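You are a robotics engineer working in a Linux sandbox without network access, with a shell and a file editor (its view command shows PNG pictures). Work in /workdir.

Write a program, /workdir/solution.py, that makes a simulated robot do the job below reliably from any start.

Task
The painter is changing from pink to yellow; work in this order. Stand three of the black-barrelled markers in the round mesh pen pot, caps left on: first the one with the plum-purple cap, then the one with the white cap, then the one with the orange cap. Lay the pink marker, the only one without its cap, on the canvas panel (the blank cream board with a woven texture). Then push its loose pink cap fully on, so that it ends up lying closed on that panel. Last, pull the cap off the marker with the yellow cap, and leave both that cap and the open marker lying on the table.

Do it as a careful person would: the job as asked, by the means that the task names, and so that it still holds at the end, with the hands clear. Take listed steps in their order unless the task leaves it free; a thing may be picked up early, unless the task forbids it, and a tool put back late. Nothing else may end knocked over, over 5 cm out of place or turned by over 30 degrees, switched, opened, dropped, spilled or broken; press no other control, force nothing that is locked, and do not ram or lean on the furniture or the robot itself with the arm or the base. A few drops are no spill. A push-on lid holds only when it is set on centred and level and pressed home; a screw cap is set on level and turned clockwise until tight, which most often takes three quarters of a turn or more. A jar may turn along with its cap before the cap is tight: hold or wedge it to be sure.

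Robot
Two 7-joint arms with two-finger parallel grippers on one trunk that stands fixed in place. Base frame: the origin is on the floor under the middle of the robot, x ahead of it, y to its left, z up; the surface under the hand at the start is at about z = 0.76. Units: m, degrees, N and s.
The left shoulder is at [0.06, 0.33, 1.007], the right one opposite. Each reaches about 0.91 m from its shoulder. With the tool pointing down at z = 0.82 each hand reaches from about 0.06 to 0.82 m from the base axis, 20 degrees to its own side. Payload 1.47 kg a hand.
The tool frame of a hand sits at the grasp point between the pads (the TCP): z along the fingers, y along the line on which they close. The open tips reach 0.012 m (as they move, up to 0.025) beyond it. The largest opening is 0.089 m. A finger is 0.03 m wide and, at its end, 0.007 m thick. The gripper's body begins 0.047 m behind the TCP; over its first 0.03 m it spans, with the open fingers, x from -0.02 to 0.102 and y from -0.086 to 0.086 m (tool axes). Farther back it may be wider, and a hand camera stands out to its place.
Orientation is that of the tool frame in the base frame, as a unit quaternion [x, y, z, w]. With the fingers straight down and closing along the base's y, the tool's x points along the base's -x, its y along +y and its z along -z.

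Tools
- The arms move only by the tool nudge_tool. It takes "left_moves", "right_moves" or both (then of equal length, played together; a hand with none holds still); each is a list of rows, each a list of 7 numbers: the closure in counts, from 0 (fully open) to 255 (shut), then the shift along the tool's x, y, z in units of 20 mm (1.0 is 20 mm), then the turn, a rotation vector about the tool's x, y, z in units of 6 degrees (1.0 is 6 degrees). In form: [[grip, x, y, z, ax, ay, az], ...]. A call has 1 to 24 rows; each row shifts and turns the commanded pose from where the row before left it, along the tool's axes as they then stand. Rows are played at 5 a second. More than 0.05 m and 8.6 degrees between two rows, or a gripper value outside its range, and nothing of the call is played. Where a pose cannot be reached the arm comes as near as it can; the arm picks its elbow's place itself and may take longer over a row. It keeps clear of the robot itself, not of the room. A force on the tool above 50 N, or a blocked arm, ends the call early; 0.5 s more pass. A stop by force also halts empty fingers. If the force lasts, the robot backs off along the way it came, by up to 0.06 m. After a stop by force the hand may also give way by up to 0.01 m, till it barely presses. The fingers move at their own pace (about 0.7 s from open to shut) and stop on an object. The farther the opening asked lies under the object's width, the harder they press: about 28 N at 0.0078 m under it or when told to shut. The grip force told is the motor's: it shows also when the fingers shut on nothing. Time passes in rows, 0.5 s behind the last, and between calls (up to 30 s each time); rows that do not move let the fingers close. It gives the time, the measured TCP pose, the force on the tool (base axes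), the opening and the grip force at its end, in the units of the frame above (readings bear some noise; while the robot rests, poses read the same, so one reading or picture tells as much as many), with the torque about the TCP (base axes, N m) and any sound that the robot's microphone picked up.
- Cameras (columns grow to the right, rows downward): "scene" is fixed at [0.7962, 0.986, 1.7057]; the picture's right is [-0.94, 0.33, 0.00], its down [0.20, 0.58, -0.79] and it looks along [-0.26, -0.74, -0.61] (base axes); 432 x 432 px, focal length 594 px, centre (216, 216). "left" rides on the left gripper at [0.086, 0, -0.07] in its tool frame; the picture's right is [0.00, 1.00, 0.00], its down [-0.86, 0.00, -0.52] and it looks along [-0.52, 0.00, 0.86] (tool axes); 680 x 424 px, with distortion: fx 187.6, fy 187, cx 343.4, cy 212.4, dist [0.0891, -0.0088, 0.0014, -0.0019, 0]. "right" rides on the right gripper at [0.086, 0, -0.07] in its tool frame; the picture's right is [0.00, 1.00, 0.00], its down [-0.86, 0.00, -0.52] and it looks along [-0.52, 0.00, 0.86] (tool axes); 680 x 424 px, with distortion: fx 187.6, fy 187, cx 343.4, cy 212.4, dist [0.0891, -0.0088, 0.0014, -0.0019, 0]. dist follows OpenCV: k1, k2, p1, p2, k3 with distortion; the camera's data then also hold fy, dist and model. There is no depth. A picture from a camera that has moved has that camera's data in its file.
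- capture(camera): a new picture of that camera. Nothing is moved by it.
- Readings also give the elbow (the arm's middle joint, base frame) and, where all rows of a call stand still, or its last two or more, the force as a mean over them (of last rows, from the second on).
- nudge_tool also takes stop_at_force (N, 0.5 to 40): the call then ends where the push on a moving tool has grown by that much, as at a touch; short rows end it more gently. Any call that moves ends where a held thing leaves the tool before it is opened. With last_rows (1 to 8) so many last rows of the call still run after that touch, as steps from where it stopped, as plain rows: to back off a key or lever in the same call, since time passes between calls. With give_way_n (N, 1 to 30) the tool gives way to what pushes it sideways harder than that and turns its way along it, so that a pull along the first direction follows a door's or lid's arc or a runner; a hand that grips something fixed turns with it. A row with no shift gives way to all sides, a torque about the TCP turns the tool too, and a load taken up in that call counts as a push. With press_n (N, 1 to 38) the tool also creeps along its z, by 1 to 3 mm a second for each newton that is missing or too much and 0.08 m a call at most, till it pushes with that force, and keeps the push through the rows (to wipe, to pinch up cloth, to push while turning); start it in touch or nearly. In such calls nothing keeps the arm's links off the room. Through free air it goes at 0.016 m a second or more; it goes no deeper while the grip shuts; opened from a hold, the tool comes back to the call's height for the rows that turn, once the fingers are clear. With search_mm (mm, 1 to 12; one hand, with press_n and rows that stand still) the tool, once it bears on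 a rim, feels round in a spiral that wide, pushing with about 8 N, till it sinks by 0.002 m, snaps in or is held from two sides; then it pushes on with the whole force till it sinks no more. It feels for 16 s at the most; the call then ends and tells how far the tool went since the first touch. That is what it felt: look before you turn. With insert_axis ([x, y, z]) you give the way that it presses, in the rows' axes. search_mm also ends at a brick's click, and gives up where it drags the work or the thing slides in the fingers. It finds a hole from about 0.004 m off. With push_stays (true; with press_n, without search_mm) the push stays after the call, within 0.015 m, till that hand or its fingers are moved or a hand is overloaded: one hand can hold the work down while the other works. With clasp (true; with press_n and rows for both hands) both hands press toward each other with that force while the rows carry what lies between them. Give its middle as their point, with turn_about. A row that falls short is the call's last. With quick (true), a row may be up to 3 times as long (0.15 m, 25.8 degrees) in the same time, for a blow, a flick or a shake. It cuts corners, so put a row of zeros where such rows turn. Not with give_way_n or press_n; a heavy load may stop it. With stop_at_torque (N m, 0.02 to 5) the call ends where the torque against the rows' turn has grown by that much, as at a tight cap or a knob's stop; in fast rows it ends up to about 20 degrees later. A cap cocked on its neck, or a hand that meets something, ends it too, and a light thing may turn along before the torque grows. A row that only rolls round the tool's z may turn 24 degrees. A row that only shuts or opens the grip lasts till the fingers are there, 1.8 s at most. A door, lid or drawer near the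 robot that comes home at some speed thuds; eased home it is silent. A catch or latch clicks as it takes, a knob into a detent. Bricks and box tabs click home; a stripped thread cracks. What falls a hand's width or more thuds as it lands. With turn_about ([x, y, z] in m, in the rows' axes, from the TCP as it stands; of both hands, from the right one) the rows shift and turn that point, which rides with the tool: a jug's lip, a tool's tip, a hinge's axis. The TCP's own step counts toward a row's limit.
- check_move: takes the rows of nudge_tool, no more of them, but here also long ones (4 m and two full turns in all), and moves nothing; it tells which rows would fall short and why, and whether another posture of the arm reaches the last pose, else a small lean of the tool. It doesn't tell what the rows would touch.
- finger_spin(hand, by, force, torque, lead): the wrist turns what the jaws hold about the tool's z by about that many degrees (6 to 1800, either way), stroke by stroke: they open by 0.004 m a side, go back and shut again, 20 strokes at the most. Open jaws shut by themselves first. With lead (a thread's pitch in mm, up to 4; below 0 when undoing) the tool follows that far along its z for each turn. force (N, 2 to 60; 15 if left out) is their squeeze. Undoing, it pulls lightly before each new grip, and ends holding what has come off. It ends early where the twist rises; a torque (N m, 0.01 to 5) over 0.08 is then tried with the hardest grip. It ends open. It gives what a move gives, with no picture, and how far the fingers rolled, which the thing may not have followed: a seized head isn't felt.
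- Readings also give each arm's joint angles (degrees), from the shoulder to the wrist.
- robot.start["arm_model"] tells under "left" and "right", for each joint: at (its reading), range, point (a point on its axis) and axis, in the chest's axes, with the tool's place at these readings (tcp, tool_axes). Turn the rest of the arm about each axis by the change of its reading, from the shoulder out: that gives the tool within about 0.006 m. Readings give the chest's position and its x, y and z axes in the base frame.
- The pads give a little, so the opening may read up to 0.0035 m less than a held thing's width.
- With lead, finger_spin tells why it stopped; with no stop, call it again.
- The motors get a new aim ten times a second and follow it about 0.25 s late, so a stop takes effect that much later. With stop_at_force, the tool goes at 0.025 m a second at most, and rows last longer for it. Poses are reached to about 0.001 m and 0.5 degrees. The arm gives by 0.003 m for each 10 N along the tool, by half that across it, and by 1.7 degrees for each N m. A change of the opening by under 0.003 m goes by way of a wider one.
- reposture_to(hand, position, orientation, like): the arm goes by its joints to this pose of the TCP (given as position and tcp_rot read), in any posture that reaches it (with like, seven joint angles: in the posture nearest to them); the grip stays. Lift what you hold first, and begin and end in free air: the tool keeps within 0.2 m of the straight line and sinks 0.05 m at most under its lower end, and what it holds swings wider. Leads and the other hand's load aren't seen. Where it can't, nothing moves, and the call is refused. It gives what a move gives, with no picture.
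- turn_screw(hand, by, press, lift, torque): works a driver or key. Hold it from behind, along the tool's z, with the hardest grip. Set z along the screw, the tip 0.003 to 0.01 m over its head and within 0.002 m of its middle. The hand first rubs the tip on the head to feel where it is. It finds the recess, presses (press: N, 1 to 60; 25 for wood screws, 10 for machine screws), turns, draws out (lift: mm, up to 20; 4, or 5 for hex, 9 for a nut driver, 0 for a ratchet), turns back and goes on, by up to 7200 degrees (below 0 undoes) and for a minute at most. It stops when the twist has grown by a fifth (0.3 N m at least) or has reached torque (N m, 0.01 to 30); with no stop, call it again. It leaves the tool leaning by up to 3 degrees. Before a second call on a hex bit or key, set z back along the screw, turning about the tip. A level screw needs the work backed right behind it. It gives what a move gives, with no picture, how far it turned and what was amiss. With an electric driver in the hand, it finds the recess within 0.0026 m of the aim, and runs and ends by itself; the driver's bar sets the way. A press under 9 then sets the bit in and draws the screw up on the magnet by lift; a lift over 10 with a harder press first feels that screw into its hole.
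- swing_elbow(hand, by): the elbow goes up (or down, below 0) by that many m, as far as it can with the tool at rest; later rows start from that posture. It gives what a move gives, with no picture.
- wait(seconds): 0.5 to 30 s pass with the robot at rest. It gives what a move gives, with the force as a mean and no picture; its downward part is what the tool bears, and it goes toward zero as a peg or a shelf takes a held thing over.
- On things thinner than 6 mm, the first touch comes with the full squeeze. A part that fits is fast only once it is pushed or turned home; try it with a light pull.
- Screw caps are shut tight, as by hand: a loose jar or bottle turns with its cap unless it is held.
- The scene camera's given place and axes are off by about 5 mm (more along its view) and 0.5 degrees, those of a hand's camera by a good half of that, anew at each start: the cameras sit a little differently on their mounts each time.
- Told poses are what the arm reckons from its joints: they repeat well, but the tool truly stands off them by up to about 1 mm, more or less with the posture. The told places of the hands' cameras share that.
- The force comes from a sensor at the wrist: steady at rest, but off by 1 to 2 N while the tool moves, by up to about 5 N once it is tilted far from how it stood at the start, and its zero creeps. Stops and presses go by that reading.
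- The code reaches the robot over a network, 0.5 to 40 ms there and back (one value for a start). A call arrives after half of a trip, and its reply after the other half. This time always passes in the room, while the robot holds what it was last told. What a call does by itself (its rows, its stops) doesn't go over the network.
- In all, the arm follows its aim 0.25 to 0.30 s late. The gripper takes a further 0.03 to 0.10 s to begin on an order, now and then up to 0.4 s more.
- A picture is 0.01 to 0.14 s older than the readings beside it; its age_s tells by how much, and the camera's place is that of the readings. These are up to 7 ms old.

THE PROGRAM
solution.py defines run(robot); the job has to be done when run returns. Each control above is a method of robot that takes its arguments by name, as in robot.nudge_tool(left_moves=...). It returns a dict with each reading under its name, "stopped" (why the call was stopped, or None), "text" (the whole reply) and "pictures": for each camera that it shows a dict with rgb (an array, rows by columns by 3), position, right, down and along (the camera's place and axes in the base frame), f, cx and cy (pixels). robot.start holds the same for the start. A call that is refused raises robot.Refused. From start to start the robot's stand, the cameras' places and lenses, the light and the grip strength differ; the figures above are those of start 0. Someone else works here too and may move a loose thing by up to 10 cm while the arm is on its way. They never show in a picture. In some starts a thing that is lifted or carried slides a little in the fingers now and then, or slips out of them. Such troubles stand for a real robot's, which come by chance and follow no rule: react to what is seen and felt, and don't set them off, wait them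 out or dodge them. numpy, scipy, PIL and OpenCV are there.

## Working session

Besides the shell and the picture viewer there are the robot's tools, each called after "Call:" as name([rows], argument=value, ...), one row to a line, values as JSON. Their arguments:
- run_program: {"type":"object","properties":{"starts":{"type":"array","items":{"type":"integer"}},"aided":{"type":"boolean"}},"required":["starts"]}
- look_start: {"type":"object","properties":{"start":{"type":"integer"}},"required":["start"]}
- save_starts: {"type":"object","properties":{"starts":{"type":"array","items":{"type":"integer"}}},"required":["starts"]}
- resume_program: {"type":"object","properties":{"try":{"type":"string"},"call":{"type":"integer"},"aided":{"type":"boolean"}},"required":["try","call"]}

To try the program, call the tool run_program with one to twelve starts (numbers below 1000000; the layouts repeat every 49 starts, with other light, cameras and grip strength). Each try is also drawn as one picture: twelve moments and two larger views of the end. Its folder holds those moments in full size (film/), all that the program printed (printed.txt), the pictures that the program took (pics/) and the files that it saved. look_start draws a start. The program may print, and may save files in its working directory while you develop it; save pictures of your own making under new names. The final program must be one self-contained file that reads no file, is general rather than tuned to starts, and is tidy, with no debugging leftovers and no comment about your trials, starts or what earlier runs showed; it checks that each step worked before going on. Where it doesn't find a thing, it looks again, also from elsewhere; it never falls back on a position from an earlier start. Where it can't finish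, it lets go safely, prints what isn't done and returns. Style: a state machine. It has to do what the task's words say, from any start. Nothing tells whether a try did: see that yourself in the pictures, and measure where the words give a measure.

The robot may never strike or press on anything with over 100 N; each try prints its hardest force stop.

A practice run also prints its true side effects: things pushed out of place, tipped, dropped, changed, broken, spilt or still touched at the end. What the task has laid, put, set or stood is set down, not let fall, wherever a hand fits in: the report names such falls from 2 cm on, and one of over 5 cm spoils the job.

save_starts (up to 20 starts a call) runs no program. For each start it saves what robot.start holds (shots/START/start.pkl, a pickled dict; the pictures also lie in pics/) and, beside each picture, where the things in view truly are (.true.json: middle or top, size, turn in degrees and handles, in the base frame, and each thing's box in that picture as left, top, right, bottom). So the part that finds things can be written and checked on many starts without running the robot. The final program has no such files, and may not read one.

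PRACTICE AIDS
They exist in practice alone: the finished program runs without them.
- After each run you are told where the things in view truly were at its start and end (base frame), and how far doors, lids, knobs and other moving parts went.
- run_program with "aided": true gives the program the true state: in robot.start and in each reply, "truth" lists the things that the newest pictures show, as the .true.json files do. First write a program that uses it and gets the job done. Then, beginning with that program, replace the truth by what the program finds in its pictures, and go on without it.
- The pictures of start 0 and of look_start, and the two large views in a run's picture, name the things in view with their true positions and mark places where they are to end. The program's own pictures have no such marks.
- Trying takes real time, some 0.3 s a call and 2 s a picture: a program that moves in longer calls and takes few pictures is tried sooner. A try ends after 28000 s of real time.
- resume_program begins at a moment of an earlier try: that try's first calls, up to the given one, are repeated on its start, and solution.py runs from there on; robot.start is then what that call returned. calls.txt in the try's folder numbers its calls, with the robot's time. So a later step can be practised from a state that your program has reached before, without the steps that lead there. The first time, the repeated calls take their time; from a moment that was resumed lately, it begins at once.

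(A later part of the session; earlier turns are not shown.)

Call:
run_program(starts=[9,10,11,12,13,14], aided=true)

```text
start 9: the program ran to its end; ended at 410 s after 199 calls; force stops 0; side effects: none; picture: runs/014_start9/film.png
truly, at the start (base frame, m): plum paint marker middle [0.644, 0.112, 0.767], turned -125.0 degrees; pen pot middle [0.48, -0.1, 0.809], turned -90.0 degrees; white paint marker middle [0.658, 0.099, 0.768], turned -155.0 degrees; orange paint marker middle [0.748, -0.144, 0.767], turned -123.0 degrees; pink paint marker middle [0.706, -0.039, 0.766], turned -110.0 degrees; small canvas panel middle [0.43, 0.15, 0.762], turned -90.0 degrees; yellow paint marker middle [0.743, -0.094, 0.767], turned -123.0 degrees; painting table top [0.72, 0.05, 0.76], turned -90.0 degrees; daisy sketch card middle [0.59, -0.335, 0.762], its own corners [[0.541, -0.294, 0.76], [0.534, -0.367, 0.76], [0.639, -0.376, 0.76], [0.645, -0.303, 0.76]], 100% lying open; paper test strip middle [0.662, -0.131, 0.761], its own corners [[0.649, -0.052, 0.76], [0.654, -0.21, 0.76], [0.676, -0.21, 0.76], [0.67, -0.052, 0.76]], 100% lying open; eraser middle [0.6, -0.42, 0.766], turned -164.0 degrees
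truly, at the end (base frame, m): plum paint marker middle [0.473, -0.113, 0.823], turned 13.0 degrees; pen pot middle [0.48, -0.1, 0.809], turned -90.0 degrees; white paint marker middle [0.487, -0.117, 0.823], turned 71.0 degrees; orange paint marker middle [0.461, -0.103, 0.824], turned 78.0 degrees; pink paint marker middle [0.706, -0.039, 0.766], turned -117.0 degrees; small canvas panel middle [0.43, 0.15, 0.762], turned -90.0 degrees; yellow paint marker middle [0.743, -0.094, 0.767], turned -123.0 degrees; painting table top [0.72, 0.05, 0.76], turned -90.0 degrees; title card middle [0.575, -0.525, 0.762], its own corners [[0.535, -0.463, 0.76], [0.539, -0.59, 0.76], [0.615, -0.587, 0.76], [0.611, -0.46, 0.76]], 100% lying open; eraser middle [0.6, -0.42, 0.766], turned -164.0 degrees; blank watercolour card middle [0.6, 0.385, 0.761], its own corners [[0.545, 0.418, 0.76], [0.55, 0.344, 0.76], [0.655, 0.352, 0.76], [0.65, 0.425, 0.76]], 100% lying open; daisy sketch card middle [0.59, -0.335, 0.762], its own corners [[0.541, -0.294, 0.76], [0.534, -0.367, 0.76], [0.639, -0.376, 0.76], [0.645, -0.303, 0.76]], 100% lying open; plum marker cap middle [0.464, -0.129, 0.868], turned 13.0 degrees; white marker cap middle [0.477, -0.132, 0.868], turned 71.0 degrees; orange marker cap middle [0.453, -0.118, 0.869], turned 78.0 degrees; ink pad middle [0.61, -0.675, 0.768], turned -90.0 degrees
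0 scenario A
171 INJECT drop capped plum marker
178 Setback (stand the plum marker in the pot): the right arm was stopped: the held thing left the tool
400 Setback (lay the pink marker on the panel): the hands have no room over the panel
401 Setback (lay the pink marker on the panel): the hands have no room over the panel
402 Setback (lay the pink marker on the panel): the hands have no room over the panel
404 Setback (lay the pink marker on the panel): the hands have no room over the panel
404 Setback (lay the pink marker on the panel): the hands have no room over the panel
406 Setback (lay the pink marker on the panel): the hands have no room over the panel
406 Setback (lay the pink marker on the panel): the hands have no room over the panel
408 Setback (lay the pink marker on the panel): the hands have no room over the panel
410 Not done: lay the pink marker on the panel; push the pink cap on; leave the pink marker closed on the panel; bring the yellow marker within reach of b

start 10: the program ran to its end; ended at 658 s after 323 calls; force stops 0; side effects: none; picture: runs/014_start10/film.png
truly, at the start (base frame, m): plum paint marker middle [0.594, 0.162, 0.767], turned -125.0 degrees; pen pot middle [0.43, -0.05, 0.809], turned -90.0 degrees; white paint marker middle [0.608, 0.149, 0.768], turned -155.0 degrees; orange paint marker middle [0.698, -0.094, 0.767], turned -123.0 degrees; pink paint marker middle [0.656, 0.011, 0.766], turned -110.0 degrees; small canvas panel middle [0.38, 0.2, 0.762], turned -90.0 degrees; yellow paint marker middle [0.693, -0.044, 0.767], turned -123.0 degrees; painting table top [0.67, 0.1, 0.76], turned -90.0 degrees
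truly, at the end (base frame, m): plum paint marker middle [0.422, -0.065, 0.824], turned -18.0 degrees; pen pot middle [0.43, -0.05, 0.809], turned -90.0 degrees; white paint marker middle [0.436, -0.066, 0.823], turned 71.0 degrees; orange paint marker middle [0.411, -0.055, 0.824], turned 75.0 degrees; pink paint marker middle [0.381, 0.194, 0.771], turned -174.0 degrees; small canvas panel middle [0.38, 0.2, 0.762], turned -90.0 degrees; yellow paint marker middle [0.343, -0.339, 0.766], turned -92.0 degrees; painting table top [0.67, 0.1, 0.76], turned -90.0 degrees; title card middle [0.525, -0.475, 0.762], its own corners [[0.485, -0.413, 0.76], [0.489, -0.54, 0.76], [0.565, -0.537, 0.76], [0.561, -0.41, 0.76]], 100% lying open; blank watercolour card middle [0.55, 0.435, 0.761], its own corners [[0.495, 0.468, 0.76], [0.5, 0.394, 0.76], [0.605, 0.402, 0.76], [0.6, 0.475, 0.76]], 100% lying open; eraser middle [0.55, -0.37, 0.766], turned -164.0 degrees; pink marker cap middle [0.38, 0.243, 0.771], turned -180.0 degrees; yellow marker cap middle [0.346, -0.238, 0.767], turned -4.0 degrees; ink pad middle [0.56, -0.625, 0.768], turned -90.0 degrees; daisy sketch card middle [0.54, -0.285, 0.762], its own corners [[0.491, -0.244, 0.76], [0.484, -0.317, 0.76], [0.589, -0.326, 0.76], [0.595, -0.253, 0.76]], 100% lying open; drawing pencil middle [0.64, -0.43, 0.764], turned -78.0 degrees
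0 scenario B
334 INJECT drop open pink marker
341 Setback (lay the pink marker on the panel): the right arm was stopped: the held thing left the tool
540 INJECT drop capped yellow marker
547 Setback (bring the yellow marker within reach of both hands): the right arm was stopped: the held thing left the tool
658 The job is done.

start 11: the program ran to its end; ended at 972 s after 455 calls; force stops 0; side effects: none; picture: runs/014_start11/film.png
truly, at the start (base frame, m): plum paint marker middle [0.594, 0.112, 0.767], turned -125.0 degrees; pen pot middle [0.43, -0.1, 0.809], turned -90.0 degrees; white paint marker middle [0.608, 0.099, 0.768], turned -155.0 degrees; orange paint marker middle [0.698, -0.144, 0.767], turned -123.0 degrees; pink paint marker middle [0.656, -0.039, 0.766], turned -110.0 degrees; small canvas panel middle [0.38, 0.15, 0.762], turned -90.0 degrees; yellow paint marker middle [0.693, -0.094, 0.767], turned -123.0 degrees; painting table top [0.67, 0.05, 0.76], turned -90.0 degrees; plum marker cap middle [0.613, 0.157, 0.769], turned -126.0 degrees
truly, at the end (base frame, m): plum paint marker middle [0.421, -0.112, 0.824], turned -13.0 degrees; pen pot middle [0.43, -0.1, 0.809], turned -90.0 degrees; white paint marker middle [0.434, -0.119, 0.824], turned 50.0 degrees; orange paint marker middle [0.412, -0.1, 0.824], turned 47.0 degrees; pink paint marker middle [0.381, 0.144, 0.771], turned -34.0 degrees; small canvas panel middle [0.38, 0.15, 0.762], turned -90.0 degrees; yellow paint marker middle [0.361, -0.4, 0.766], turned -91.0 degrees; painting table top [0.67, 0.05, 0.76], turned -90.0 degrees; yellow marker cap middle [0.365, -0.299, 0.767], turned -2.0 degrees; title card middle [0.525, -0.525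, 0.762], its own corners [[0.485, -0.463, 0.76], [0.489, -0.59, 0.76], [0.565, -0.587, 0.76], [0.561, -0.46, 0.76]], 100% lying open; eraser middle [0.55, -0.42, 0.766], turned -164.0 degrees; blank watercolour card middle [0.55, 0.385, 0.761], its own corners [[0.495, 0.418, 0.76], [0.5, 0.344, 0.76], [0.605, 0.352, 0.76], [0.6, 0.425, 0.76]], 100% lying open; daisy sketch card middle [0.54, -0.335, 0.762], its own corners [[0.491, -0.294, 0.76], [0.484, -0.367, 0.76], [0.589, -0.376, 0.76], [0.595, -0.303, 0.76]], 100% lying open; pink marker cap middle [0.382, 0.192, 0.772], turned -94.0 degrees; white marker cap middle [0.424, -0.131, 0.87], turned 50.0 degrees; drawing pencil middle [0.64, -0.48, 0.764], turned -78.0 degrees
0 scenario C
74 INJECT belief capped plum marker
198 INJECT belief capped white marker
256 INJECT belief capped orange marker
356 INJECT belief open pink marker
410 INJECT belief pink cap
514 INJECT belief capped yellow marker
611 Setback (bring the yellow marker within reach of both hands): the capped yellow marker is not in sight
686 Setback (bring the yellow marker within reach of both hands): the capped yellow marker is not in sight
770 Setback (bring the yellow marker within reach of both hands): the capped yellow marker is not in sight
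972 The job is done.

start 12: the program ran to its end; ended at 668 s after 322 calls; force stops 0; side effects: none; picture: runs/014_start12/film.png
truly, at the start (base frame, m): plum paint marker middle [0.644, 0.162, 0.767], turned -125.0 degrees; pen pot middle [0.48, -0.05, 0.809], turned -90.0 degrees; white paint marker middle [0.658, 0.149, 0.768], turned -155.0 degrees; orange paint marker middle [0.748, -0.094, 0.767], turned -123.0 degrees; pink paint marker middle [0.706, 0.011, 0.766], turned -110.0 degrees; small canvas panel middle [0.43, 0.2, 0.762], turned -90.0 degrees; yellow paint marker middle [0.743, -0.044, 0.767], turned -123.0 degrees; painting table top [0.72, 0.1, 0.76], turned -90.0 degrees
truly, at the end (base frame, m): plum paint marker middle [0.48, -0.066, 0.824], turned 26.0 degrees; pen pot middle [0.48, -0.05, 0.809], turned -90.0 degrees; white paint marker middle [0.495, -0.054, 0.821], turned 52.0 degrees; orange paint marker middle [0.466, -0.061, 0.824], turned 93.0 degrees; pink paint marker middle [0.431, 0.199, 0.771], turned -3.0 degrees; small canvas panel middle [0.43, 0.2, 0.762], turned -90.0 degrees; yellow paint marker middle [0.441, -0.354, 0.766], turned -91.0 degrees; painting table top [0.72, 0.1, 0.76], turned -90.0 degrees; title card middle [0.575, -0.475, 0.762], its own corners [[0.535, -0.413, 0.76], [0.539, -0.54, 0.76], [0.615, -0.537, 0.76], [0.611, -0.41, 0.76]], 100% lying open; pink marker cap middle [0.431, 0.247, 0.772], turned -90.0 degrees; yellow marker cap middle [0.443, -0.253, 0.767], turned -2.0 degrees; blank watercolour card middle [0.6, 0.435, 0.761], its own corners [[0.545, 0.468, 0.76], [0.55, 0.394, 0.76], [0.655, 0.402, 0.76], [0.65, 0.475, 0.76]], 100% lying open; eraser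 middle [0.6, -0.37, 0.766], turned -164.0 degrees; ink pad middle [0.61, -0.625, 0.768], turned -90.0 degrees; daisy sketch card middle [0.59, -0.285, 0.762], its own corners [[0.541, -0.244, 0.76], [0.534, -0.317, 0.76], [0.639, -0.326, 0.76], [0.645, -0.253, 0.76]], 100% lying open; drawing pencil middle [0.69, -0.43, 0.764], turned -78.0 degrees
0 scenario D
156 INJECT hold capped plum marker
210 INJECT hold capped white marker
299 INJECT hold capped orange marker
348 INJECT hold open pink marker
405 INJECT hold pink cap
446 Setback (push the pink cap on): the pink cap did not snap on
578 INJECT hold capped yellow marker
668 The job is done.

start 13: the program ran to its end; ended at 660 s after 313 calls; force stops 0; side effects: orange marker/cap was dropped, not set down; white marker/cap was dropped, not set down; picture: runs/014_start13/film.png
truly, at the start (base frame, m): plum paint marker middle [0.644, 0.112, 0.767], turned -125.0 degrees; pen pot middle [0.48, -0.1, 0.809], turned -90.0 degrees; white paint marker middle [0.658, 0.099, 0.768], turned -155.0 degrees; orange paint marker middle [0.748, -0.144, 0.767], turned -123.0 degrees; pink paint marker middle [0.706, -0.039, 0.766], turned -110.0 degrees; small canvas panel middle [0.43, 0.15, 0.762], turned -90.0 degrees; yellow paint marker middle [0.743, -0.094, 0.767], turned -123.0 degrees; painting table top [0.72, 0.05, 0.76], turned -90.0 degrees
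truly, at the end (base frame, m): plum paint marker middle [0.471, -0.113, 0.824], turned 48.0 degrees; pen pot middle [0.48, -0.1, 0.809], turned -90.0 degrees; white paint marker middle [0.488, -0.108, 0.82], turned 75.0 degrees; orange paint marker middle [0.459, -0.104, 0.824], turned 170.0 degrees; pink paint marker middle [0.429, 0.148, 0.771], turned -175.0 degrees; small canvas panel middle [0.43, 0.15, 0.762], turned -90.0 degrees; yellow paint marker middle [0.419, -0.34, 0.766], turned 104.0 degrees; painting table top [0.72, 0.05, 0.76], turned -90.0 degrees; yellow marker cap middle [0.441, -0.438, 0.767], turned -168.0 degrees; title card middle [0.575, -0.525, 0.762], its own corners [[0.535, -0.463, 0.76], [0.539, -0.59, 0.76], [0.615, -0.587, 0.76], [0.611, -0.46, 0.76]], 100% lying open; eraser middle [0.6, -0.42, 0.766], turned -164.0 degrees; blank watercolour card middle [0.6, 0.385, 0.761], its own corners [[0.545, 0.418, 0.76], [0.55, 0.344, 0.76], [0.655, 0.352, 0.76], [0.65, 0.425, 0.76]], 100% lying open; daisy sketch card middle [0.59, -0.335, 0.762], its own corners [[0.541, -0.294, 0.76], [0.534, -0.367, 0.76], [0.639, -0.376, 0.76], [0.645, -0.303, 0.76]], 100% lying open; pink marker cap middle [0.429, 0.196, 0.772], turned -91.0 degrees; plum marker cap middle [0.463, -0.128, 0.869], turned 48.0 degrees; white marker cap middle [0.478, -0.13, 0.862], turned 75.0 degrees
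0 scenario E
216 INJECT drop capped white marker
222 Setback (stand the white marker in the pot): the left arm was stopped: the held thing left the tool
331 INJECT drop capped orange marker
343 Setback (stand the orange marker in the pot): the right arm was stopped: the held thing left the tool
660 The job is done.

start 14: the program ran to its end; ended at 594 s after 287 calls; force stops 0; side effects: none; picture: runs/014_start14/film.png
truly, at the start (base frame, m): plum paint marker middle [0.594, 0.162, 0.767], turned -125.0 degrees; pen pot middle [0.43, -0.05, 0.809], turned -90.0 degrees; white paint marker middle [0.608, 0.149, 0.768], turned -155.0 degrees; orange paint marker middle [0.698, -0.094, 0.767], turned -123.0 degrees; pink paint marker middle [0.656, 0.011, 0.766], turned -110.0 degrees; small canvas panel middle [0.38, 0.2, 0.762], turned -90.0 degrees; yellow paint marker middle [0.693, -0.044, 0.767], turned -123.0 degrees; painting table top [0.67, 0.1, 0.76], turned -90.0 degrees; paper test strip middle [0.612, -0.081, 0.761], its own corners [[0.599, -0.002, 0.76], [0.604, -0.16, 0.76], [0.626, -0.16, 0.76], [0.62, -0.002, 0.76]], 100% lying open
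truly, at the end (base frame, m): plum paint marker middle [0.422, -0.064, 0.824], turned 11.0 degrees; pen pot middle [0.43, -0.05, 0.809], turned -90.0 degrees; white paint marker middle [0.436, -0.066, 0.823], turned 77.0 degrees; orange paint marker middle [0.411, -0.054, 0.824], turned 72.0 degrees; pink paint marker middle [0.384, 0.191, 0.771], turned -13.0 degrees; small canvas panel middle [0.38, 0.198, 0.762], turned -90.0 degrees; yellow paint marker middle [0.402, -0.362, 0.766], turned -105.0 degrees; painting table top [0.67, 0.1, 0.76], turned -90.0 degrees; title card middle [0.525, -0.475, 0.762], its own corners [[0.485, -0.413, 0.76], [0.489, -0.54, 0.76], [0.565, -0.537, 0.76], [0.561, -0.41, 0.76]], 100% lying open; blank watercolour card middle [0.55, 0.435, 0.761], its own corners [[0.495, 0.468, 0.76], [0.5, 0.394, 0.76], [0.605, 0.402, 0.76], [0.6, 0.475, 0.76]], 100% lying open; eraser middle [0.55, -0.37, 0.766], turned -164.0 degrees; yellow marker cap middle [0.428, -0.264, 0.767], turned -17.0 degrees; pink marker cap middle [0.384, 0.24, 0.772], turned -92.0 degrees; ink pad middle [0.56, -0.625, 0.768], turned -90.0 degrees; daisy sketch card middle [0.54, -0.285, 0.762], its own corners [[0.491, -0.244, 0.76], [0.484, -0.317, 0.76], [0.589, -0.326, 0.76], [0.595, -0.253, 0.76]], 100% lying open; drawing pencil middle [0.64, -0.43, 0.764], turned -78.0 degrees
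0 scenario F
161 INJECT fixture capped plum marker
210 INJECT fixture capped white marker
299 INJECT fixture capped orange marker
350 INJECT fixture open pink marker
409 INJECT fixture pink cap
501 INJECT fixture capped yellow marker
594 The job is done.
```

```bash
cd /workdir; ls runs | tail -20; wc -l src/*.py; cut -c1-200 runs/014_start9/log.txt | grep -E "PRINT|>>|None|REFUSED|> survey|fit_|find_p" | tail -80
```

```text
011_start2
011_start3
012_start5
012_start6
012_start7
012_start8
013_start101
013_start102
013_start103
013_start104
013_start105
013_start106
013_start107
013_start108
014_start10
014_start11
014_start12
014_start13
014_start14
014_start9
   94 src/a_head.py
  538 src/b_see.py
  199 src/c_move.py
  299 src/d_plan.py
  399 src/e_hands.py
  259 src/f_job.py
 1788 total
   0.0 PRINT scenario A
  61.7    find_pot -> ([0.4805, -0.101, 0.7601], 0.6209)
  61.7    find_panel -> ([0.432, 0.15, 0.7641], 90.0000, 0.9585)
  76.5    potting_yaw None -> (250.0000, (left, right))
 170.8 PRINT INJECT drop capped plum marker
 175.1       >> 75 heard: thud
 178.5 PRINT Setback (stand the plum marker in the pot): the right arm was stopped: the held thing left the tool
 185.9    find_pot -> ([0.4815, -0.1, 0.7599], 0.8692)
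 185.9    fit_standing -> <capped plum marker [462.0, -121.1, 826.2] h-123.5 e84.9 s0.00 err(254.2 125.2 56.2) tilt87>
 249.4    fit_held -> <capped plum marker [469.5, -129.9, 960.7] h-110.1 e76.6 s0.62 err(-0.2 0.4 -0.3) tilt12>
 249.4    find_pot -> ([0.4815, -0.101, 0.7599], 0.7251)
 254.1    find_pot -> ([0.4815, -0.101, 0.7599], 0.5241)
 268.4    find_pot -> ([0.4815, -0.1, 0.7599], 0.7941)
 268.4    fit_standing -> <capped plum marker [477.2, -119.7, 823.2] h-101.3 e71.4 s0.67 err(3.4 1.9 -0.8) tilt20>
 296.5    fit_held -> <capped white marker [484.4, -132.8, 960.1] h-109.7 e77.5 s0.62 err(-1.0 -0.9 0.1) tilt11>
 296.5    find_pot -> ([0.4815, -0.1, 0.7599], 0.6135)
 301.2    find_pot -> ([0.4815, -0.1, 0.7599], 0.5198)
 316.2    find_pot -> ([0.4815, -0.1, 0.7599], 0.7200)
 316.2    fit_standing -> <capped white marker [486.8, -115.8, 823.6] h-123.7 e72.6 s0.66 err(-0.9 -0.8 0.6) tilt23>
 381.4    fit_held -> <capped orange marker [457.8, -122.9, 961.9] h-110.4 e78.0 s0.92 err(0.0 -0.2 -0.1) tilt12>
 381.4    find_pot -> ([0.4815, -0.101, 0.7599], 0.5788)
 385.9    find_pot -> ([0.4815, -0.1, 0.7599], 0.4914)
 400.3    find_pot -> ([0.4815, -0.1, 0.7599], 0.6560)
 400.3    fit_standing -> <capped orange marker [463.0, -104.4, 822.2] h-116.6 e68.7 s0.80 err(0.4 2.5 -1.8) tilt21>
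 400.3 PRINT Setback (lay the pink marker on the panel): the hands have no room over the panel
 401.4 PRINT Setback (lay the pink marker on the panel): the hands have no room over the panel
 402.5 PRINT Setback (lay the pink marker on the panel): the hands have no room over the panel
 403.5 PRINT Setback (lay the pink marker on the panel): the hands have no room over the panel
 404.5 PRINT Setback (lay the pink marker on the panel): the hands have no room over the panel
 405.5 PRINT Setback (lay the pink marker on the panel): the hands have no room over the panel
 406.5 PRINT Setback (lay the pink marker on the panel): the hands have no room over the panel
 407.5 PRINT Setback (lay the pink marker on the panel): the hands have no room over the panel
 410.3 PRINT Not done: lay the pink marker on the panel; push the pink cap on; leave the pink marker closed on the panel; bring the yellow marker within reach of both hands; pull the yellow cap off; l
```

```bash
cd /workdir; cat src/f_job.py
```

```text
# ---------------------------------------------------------- the state machine

class State(Enum):
    PREPARE = "survey the table"
    POT_PLUM = "stand the plum marker in the pot"
    POT_WHITE = "stand the white marker in the pot"
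    POT_ORANGE = "stand the orange marker in the pot"
    LAY_PINK = "lay the pink marker on the panel"
    CAP_PINK = "push the pink cap on"
    LEAVE_PINK = "leave the pink marker closed on the panel"
    FETCH_YELLOW = "bring the yellow marker within reach of both hands"
    UNCAP_YELLOW = "pull the yellow cap off"
    LEAVE_YELLOW = "leave the yellow marker and its cap on the table"
    INSPECT = "check that everything still holds"
    DONE = "done"


POTTED = {State.POT_PLUM: PLUM, State.POT_WHITE: WHITE, State.POT_ORANGE: ORANGE}
# Where the markers' feet go in the pot: towards the side that they lean to, and across it.
FEET = [(-0.008, 0.0), (-0.012, 0.014), (-0.012, -0.014), (-0.022, 0.0), (0.002, 0.0)]
MOST_TRIES = 8


class Job(Worker):
    """Each state does one step and checks it.  After a setback the hands let go, look again and retry it."""

    def __init__(self, robot):
        super().__init__(robot)
        self.finished = set()
        self.carried_to_pot, self.released_in_pot = set(), set()
        self.potting_yaw = None
        self.actions = {
            State.PREPARE: self.calibrate_cameras, State.LAY_PINK: self.lay_pink, State.CAP_PINK: self.cap_pink,
            State.LEAVE_PINK: self.leave_pink, State.FETCH_YELLOW: self.fetch_yellow,
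            State.UNCAP_YELLOW: self.uncap_yellow, State.LEAVE_YELLOW: self.leave_yellow, State.INSPECT: self.inspect,
            **{state: partial(self.pot_marker, kind) for state, kind in POTTED.items()}}

    def run(self):
        state, tries, upset = State.PREPARE, Counter(), False
        while state is not State.DONE and tries[state] < MOST_TRIES:
            tries[state] += 1
            try:
                if upset:
                    self.let_go()
                upset = False
                redo = self.actions[state]()
            except (Setback, self.robot.Refused) as trouble:
                print(f"Setback ({state.value}): {trouble}")
                upset = True
                continue
            self.finished = (self.finished | {state}) - ({state, redo} if redo else set())
            state = next(state for state in State if state not in self.finished)
        self.clear_hands()
        undone = [state.value for state in State if state not in self.finished and state is not State.DONE]
        print(f"Not done: {'; '.join(undone)}." if undone else "The job is done.")

    def clear_hands(self):
        steps = [self.let_go] * (2 * bool(self.holds)) + [partial(self.park, hand) for hand in HANDS]
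        for step in steps:
            try:
                step()
            except (Setback, self.robot.Refused) as trouble:
                print(f"Setback (clear the hands): {trouble}")

    def became(self, old, new):
        """Notes which rods lie loose on the table from now on."""
        self.loose = [kind for kind in self.loose if kind not in old + new] + new

    # The states.  Each returns None when its step is done, or an earlier state that has to be done again.

    def pot_marker(self, kind):
        if kind not in self.carried_to_pot or not self.stand_in_pot([kind]):
            self.potting_yaw, hands = self.planner.potting_yaw(self.potting_yaw)
            try:
                hand = self.pick_up(kind, [Grasp(hand, POTTING_STATION, POTTING_GRASP_LEAN) for hand in hands])
            except Lost:
                if kind not in self.released_in_pot:
                    raise
                print(f"The {kind} went into the pot and is nowhere else to be seen.")
            else:
                self.carried_to_pot.add(kind)
                self.released_in_pot.discard(kind)
                self.lower_into_pot(hand)
                self.released_in_pot.add(kind)
                if not self.stand_in_pot([kind]):
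                    raise Setback(f"the {kind} is not seen standing in the pot")
        self.table.rods.pop(kind, None)
        self.became([kind], [])

    def potting_pose(self, hand, foot, height):
        """The pose at which the held marker is that far, along its own axis, from standing on its foot."""
        yaw, (upright, slant, _) = self.potting_yaw, direction(POTTING_TILT)
        axis = slant * direction(yaw) + upright * UP
        tail = self.table.pot + foot[0] * direction(yaw) + foot[1] * direction(yaw + 90) + POT_FLOOR * UP
        return self.holds[hand].pose_for(Rod(self.holds[hand].rod.kind, tail + (height - TAIL) * axis, axis), False)

    def aim_at_pot(self, hand, foot):
        """Brings the held marker over the pot, until a look from there shows both as they were thought to be."""
        for looked_aside in range(6):
            over = self.potting_pose(hand, foot, 0.14)
            self.travel(hand, over)
            view = self.look(hand)
            marker_seen = self.sight_held(hand, view) or looked_aside
            if self.sight_pot([view]) == math.inf or not marker_seen:
                self.arms.shift(hand, 0.02 * UP - 0.1 * direction(self.potting_yaw), step=self.pace(hand))
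                view = self.look(hand)
                self.sight_held(hand, view)
                if self.sight_pot([view]) == math.inf:
                    self.sight_pot([self.look_down_on(self.table.pot, height=0.36)])
            elif self.potting_pose(hand, foot, 0.14).gap(over) < 0.015:
                return
        raise Setback("the pot is no longer where it was")

    def lower_into_pot(self, hand):
        kind, count = self.holds[hand].rod.kind, len(self.released_in_pot)
        for foot in FEET[count:] + FEET[:count]:
            self.aim_at_pot(hand, foot)
            over, inside, near, home, beyond = (self.potting_pose(hand, foot, height)
                                                for height in (0.135, 0.08, 0.008, 0.0, -0.012))
            self.arms.move(hand, over, step=0.01)
            if not self.arms.feel(hand, inside, 2.5, step=0.005) and self.sight_pot([self.look(hand)]) < 0.008:
                if not self.arms.feel(hand, near, 2.5, step=0.005):
                    self.arms.feel(hand, beyond, 1.5)
            self.check_hold(hand)
            if self.arms.pose(hand).position[2] < home.position[2] + 0.015:
                del self.holds[hand]
                self.arms.set_fingers(hand, 0.021)
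                self.arms.shift(hand, -0.06 * home.axes[:, 2] + 0.01 * UP, step=0.01)
                return
            self.arms.move(hand, over, step=0.015)
        raise Setback(f"the {kind} found no way down into the pot")

    def lay_pink(self):
        self.lay_on_panel(OPEN_PINK, self.planner.holder_at)
        if not self.lies_on_panel(OPEN_PINK):
            raise Setback("the pink marker does not lie on the panel")

    def lay_on_panel(self, kind, suits):
        def spot_for(grasps):
            for spot in filter(suits, self.table.panel_spots(kind)):
                if self.planner.reaching(spot, grasps):
                    return spot
            raise Setback("the hands have no room over the panel")

        grasps = [grasp for grasp in all_grasps(kind) if abs(grasp.lean) < 25]
        hand = self.pick_up(kind, self.planner.reaching(spot_for(grasps), grasps))
        self.look_at_panel()
        self.put_down(hand, spot_for([self.holds[hand].grasp]))

    def lies_on_panel(self, kind):
        self.known(kind)
        rod = self.sight(self.look_at_panel(), kind) or self.look_for(kind)
        return all(self.table.on_panel(rod.at(0.4 * end), 0.008) for end in kind.span)

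    def hold_barrel(self, kind, hand):
        """Takes a marker where it lies and raises its front a little, with its tail left on the ground."""
        grasp, rod, view = self.hover(kind, [holder_grasp(hand)], anyhow=False)
        self.close_on(rod, grasp, view)
        rod = self.holds[hand].rod_at(self.arms.pose(hand))
        axis = unit(rod.axis + 0.035 * UP)
        self.arms.move(hand, self.holds[hand].pose_for(Rod(kind, rod.at(TAIL) - TAIL * axis, axis)), step=0.001)
        return self.holds[hand].rod_at(self.arms.pose(hand))

    def cap_pink(self):
        marker = self.known(OPEN_PINK)
        holder = self.planner.holder_at(marker)
        if holder is None or flat_distance(marker.centre, self.table.panel) > 0.025:
            return State.LAY_PINK
        helper = self.pick_up(PINK_CAP, [Grasp(other_hand(holder), -0.003, -15)])
        marker = self.hold_barrel(OPEN_PINK, holder)
        home = self.holds[helper].pose_for(Rod(PINK_CAP, marker.at(MOUTH + CAP_LENGTH / 2), -marker.axis))
        ready = home.shifted(0.045 * marker.axis)
        self.travel(helper, ready.shifted(0.012 * UP), alone=False)
        self.arms.move(helper, ready, step=0.004)
        if not self.push_home(helper, home, marker.axis):
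            self.mouth_known = False
            self.arms.move(helper, ready, ready.shifted(0.01 * marker.axis + 0.06 * UP), step=0.006)
            raise Setback("the pink cap did not snap on")
        self.became([OPEN_PINK, PINK_CAP], [PINK])
        self.holds[holder].rod.kind = PINK
        del self.holds[helper]

    def push_home(self, hand, home, axis):
        """Slips the held cap over the nib, gently, then presses it on; tells whether it snapped."""
        self.arms.heard = ""
        if self.arms.feel(hand, home.shifted(0.024 * axis), 4, step=0.002):
            return False
        for force, beyond in ((10, 0.008), (20, 0.016)):
            self.check_hold(hand)
            self.arms.feel(hand, home.shifted(-beyond * axis), force, step=0.002)
            if "snap" in self.arms.heard:
                return True
        return False

    def leave_pink(self):
        if self.holds:
            self.let_go()
        if not self.lies_on_panel(PINK):
            self.lay_on_panel(PINK, lambda spot: True)
            if not self.lies_on_panel(PINK):
                raise Setback("the pink marker does not lie on the panel")

    def fetch_yellow(self):
        rod, grasps = self.known(YELLOW), [grasp for grasp in all_grasps(YELLOW) if abs(grasp.lean) < 35]
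        spot = self.free_spot(YELLOW, rod.centre, rod.heading, lambda spot: self.planner.holder_at(spot, 0.9), PULL)
        self.put_down(self.pick_up(YELLOW, self.planner.reaching(spot, grasps)), spot)

    def uncap_yellow(self):
        holder = self.planner.holder_at(self.known(YELLOW))
        if holder is None:
            return State.FETCH_YELLOW
        helper, marker = other_hand(holder), self.hold_barrel(YELLOW, holder)
        grasp = helper_grasp(helper)
        level = self.table.lying(YELLOW, marker.centre, marker.heading)
        pose = Hold.of(grasp, level, grasp.pose(level, depth=0.007)).pose_for(marker)
        self.arms.aim_fingers(helper, 0.026)
        self.travel(helper, pose.shifted(0.02 * UP), alone=False)
        self.arms.feel(helper, pose, 3, step=0.002)
        if not 0.0128 < self.arms.set_fingers(helper, 0.0) < 0.0165 or self.arms.opening(holder) < 0.008:
            raise Setback("the fingers did not close on the yellow cap")
        cap = Rod(YELLOW_CAP, marker.at(MOUTH + CAP_LENGTH / 2), -marker.axis)
        hold = Hold.of(replace(grasp, flipped=False), cap, self.arms.pose(helper))
        self.arms.heard = ""
        try:
            self.arms.shift(helper, (PULL + 0.004) * marker.axis, step=0.004)
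        finally:
            if "pop" in self.arms.heard:
                self.became([YELLOW], [OPEN_YELLOW, YELLOW_CAP])
                self.holds[holder].rod.kind, self.holds[helper] = OPEN_YELLOW, hold
                self.finished.add(State.UNCAP_YELLOW)
        if YELLOW in self.loose:
            raise Setback("the yellow cap did not come off")

    def leave_yellow(self):
        if self.holds:
            self.let_go()
        for kind in (OPEN_YELLOW, YELLOW_CAP):
            self.look_for(kind)

    def inspect(self):
        if not self.lies_on_panel(PINK):
            return State.LEAVE_PINK
        standing = self.stand_in_pot(list(POTTED.values()))
        for state, kind in POTTED.items():
            if kind not in standing:
                view = self.look_down_on(self.table.pot)
                rod = self.table.find([view], Grid.around(self.table.pot, 0.25, 0.001), kind)
                if rod is not None and flat_distance(rod.centre, self.table.pot) > POT_RADIUS:
                    self.table.rods[kind] = rod
                    self.released_in_pot.discard(kind)
                    self.became([], [kind])
                    return state
        return None


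def run(robot):
    Job(robot).run()
```

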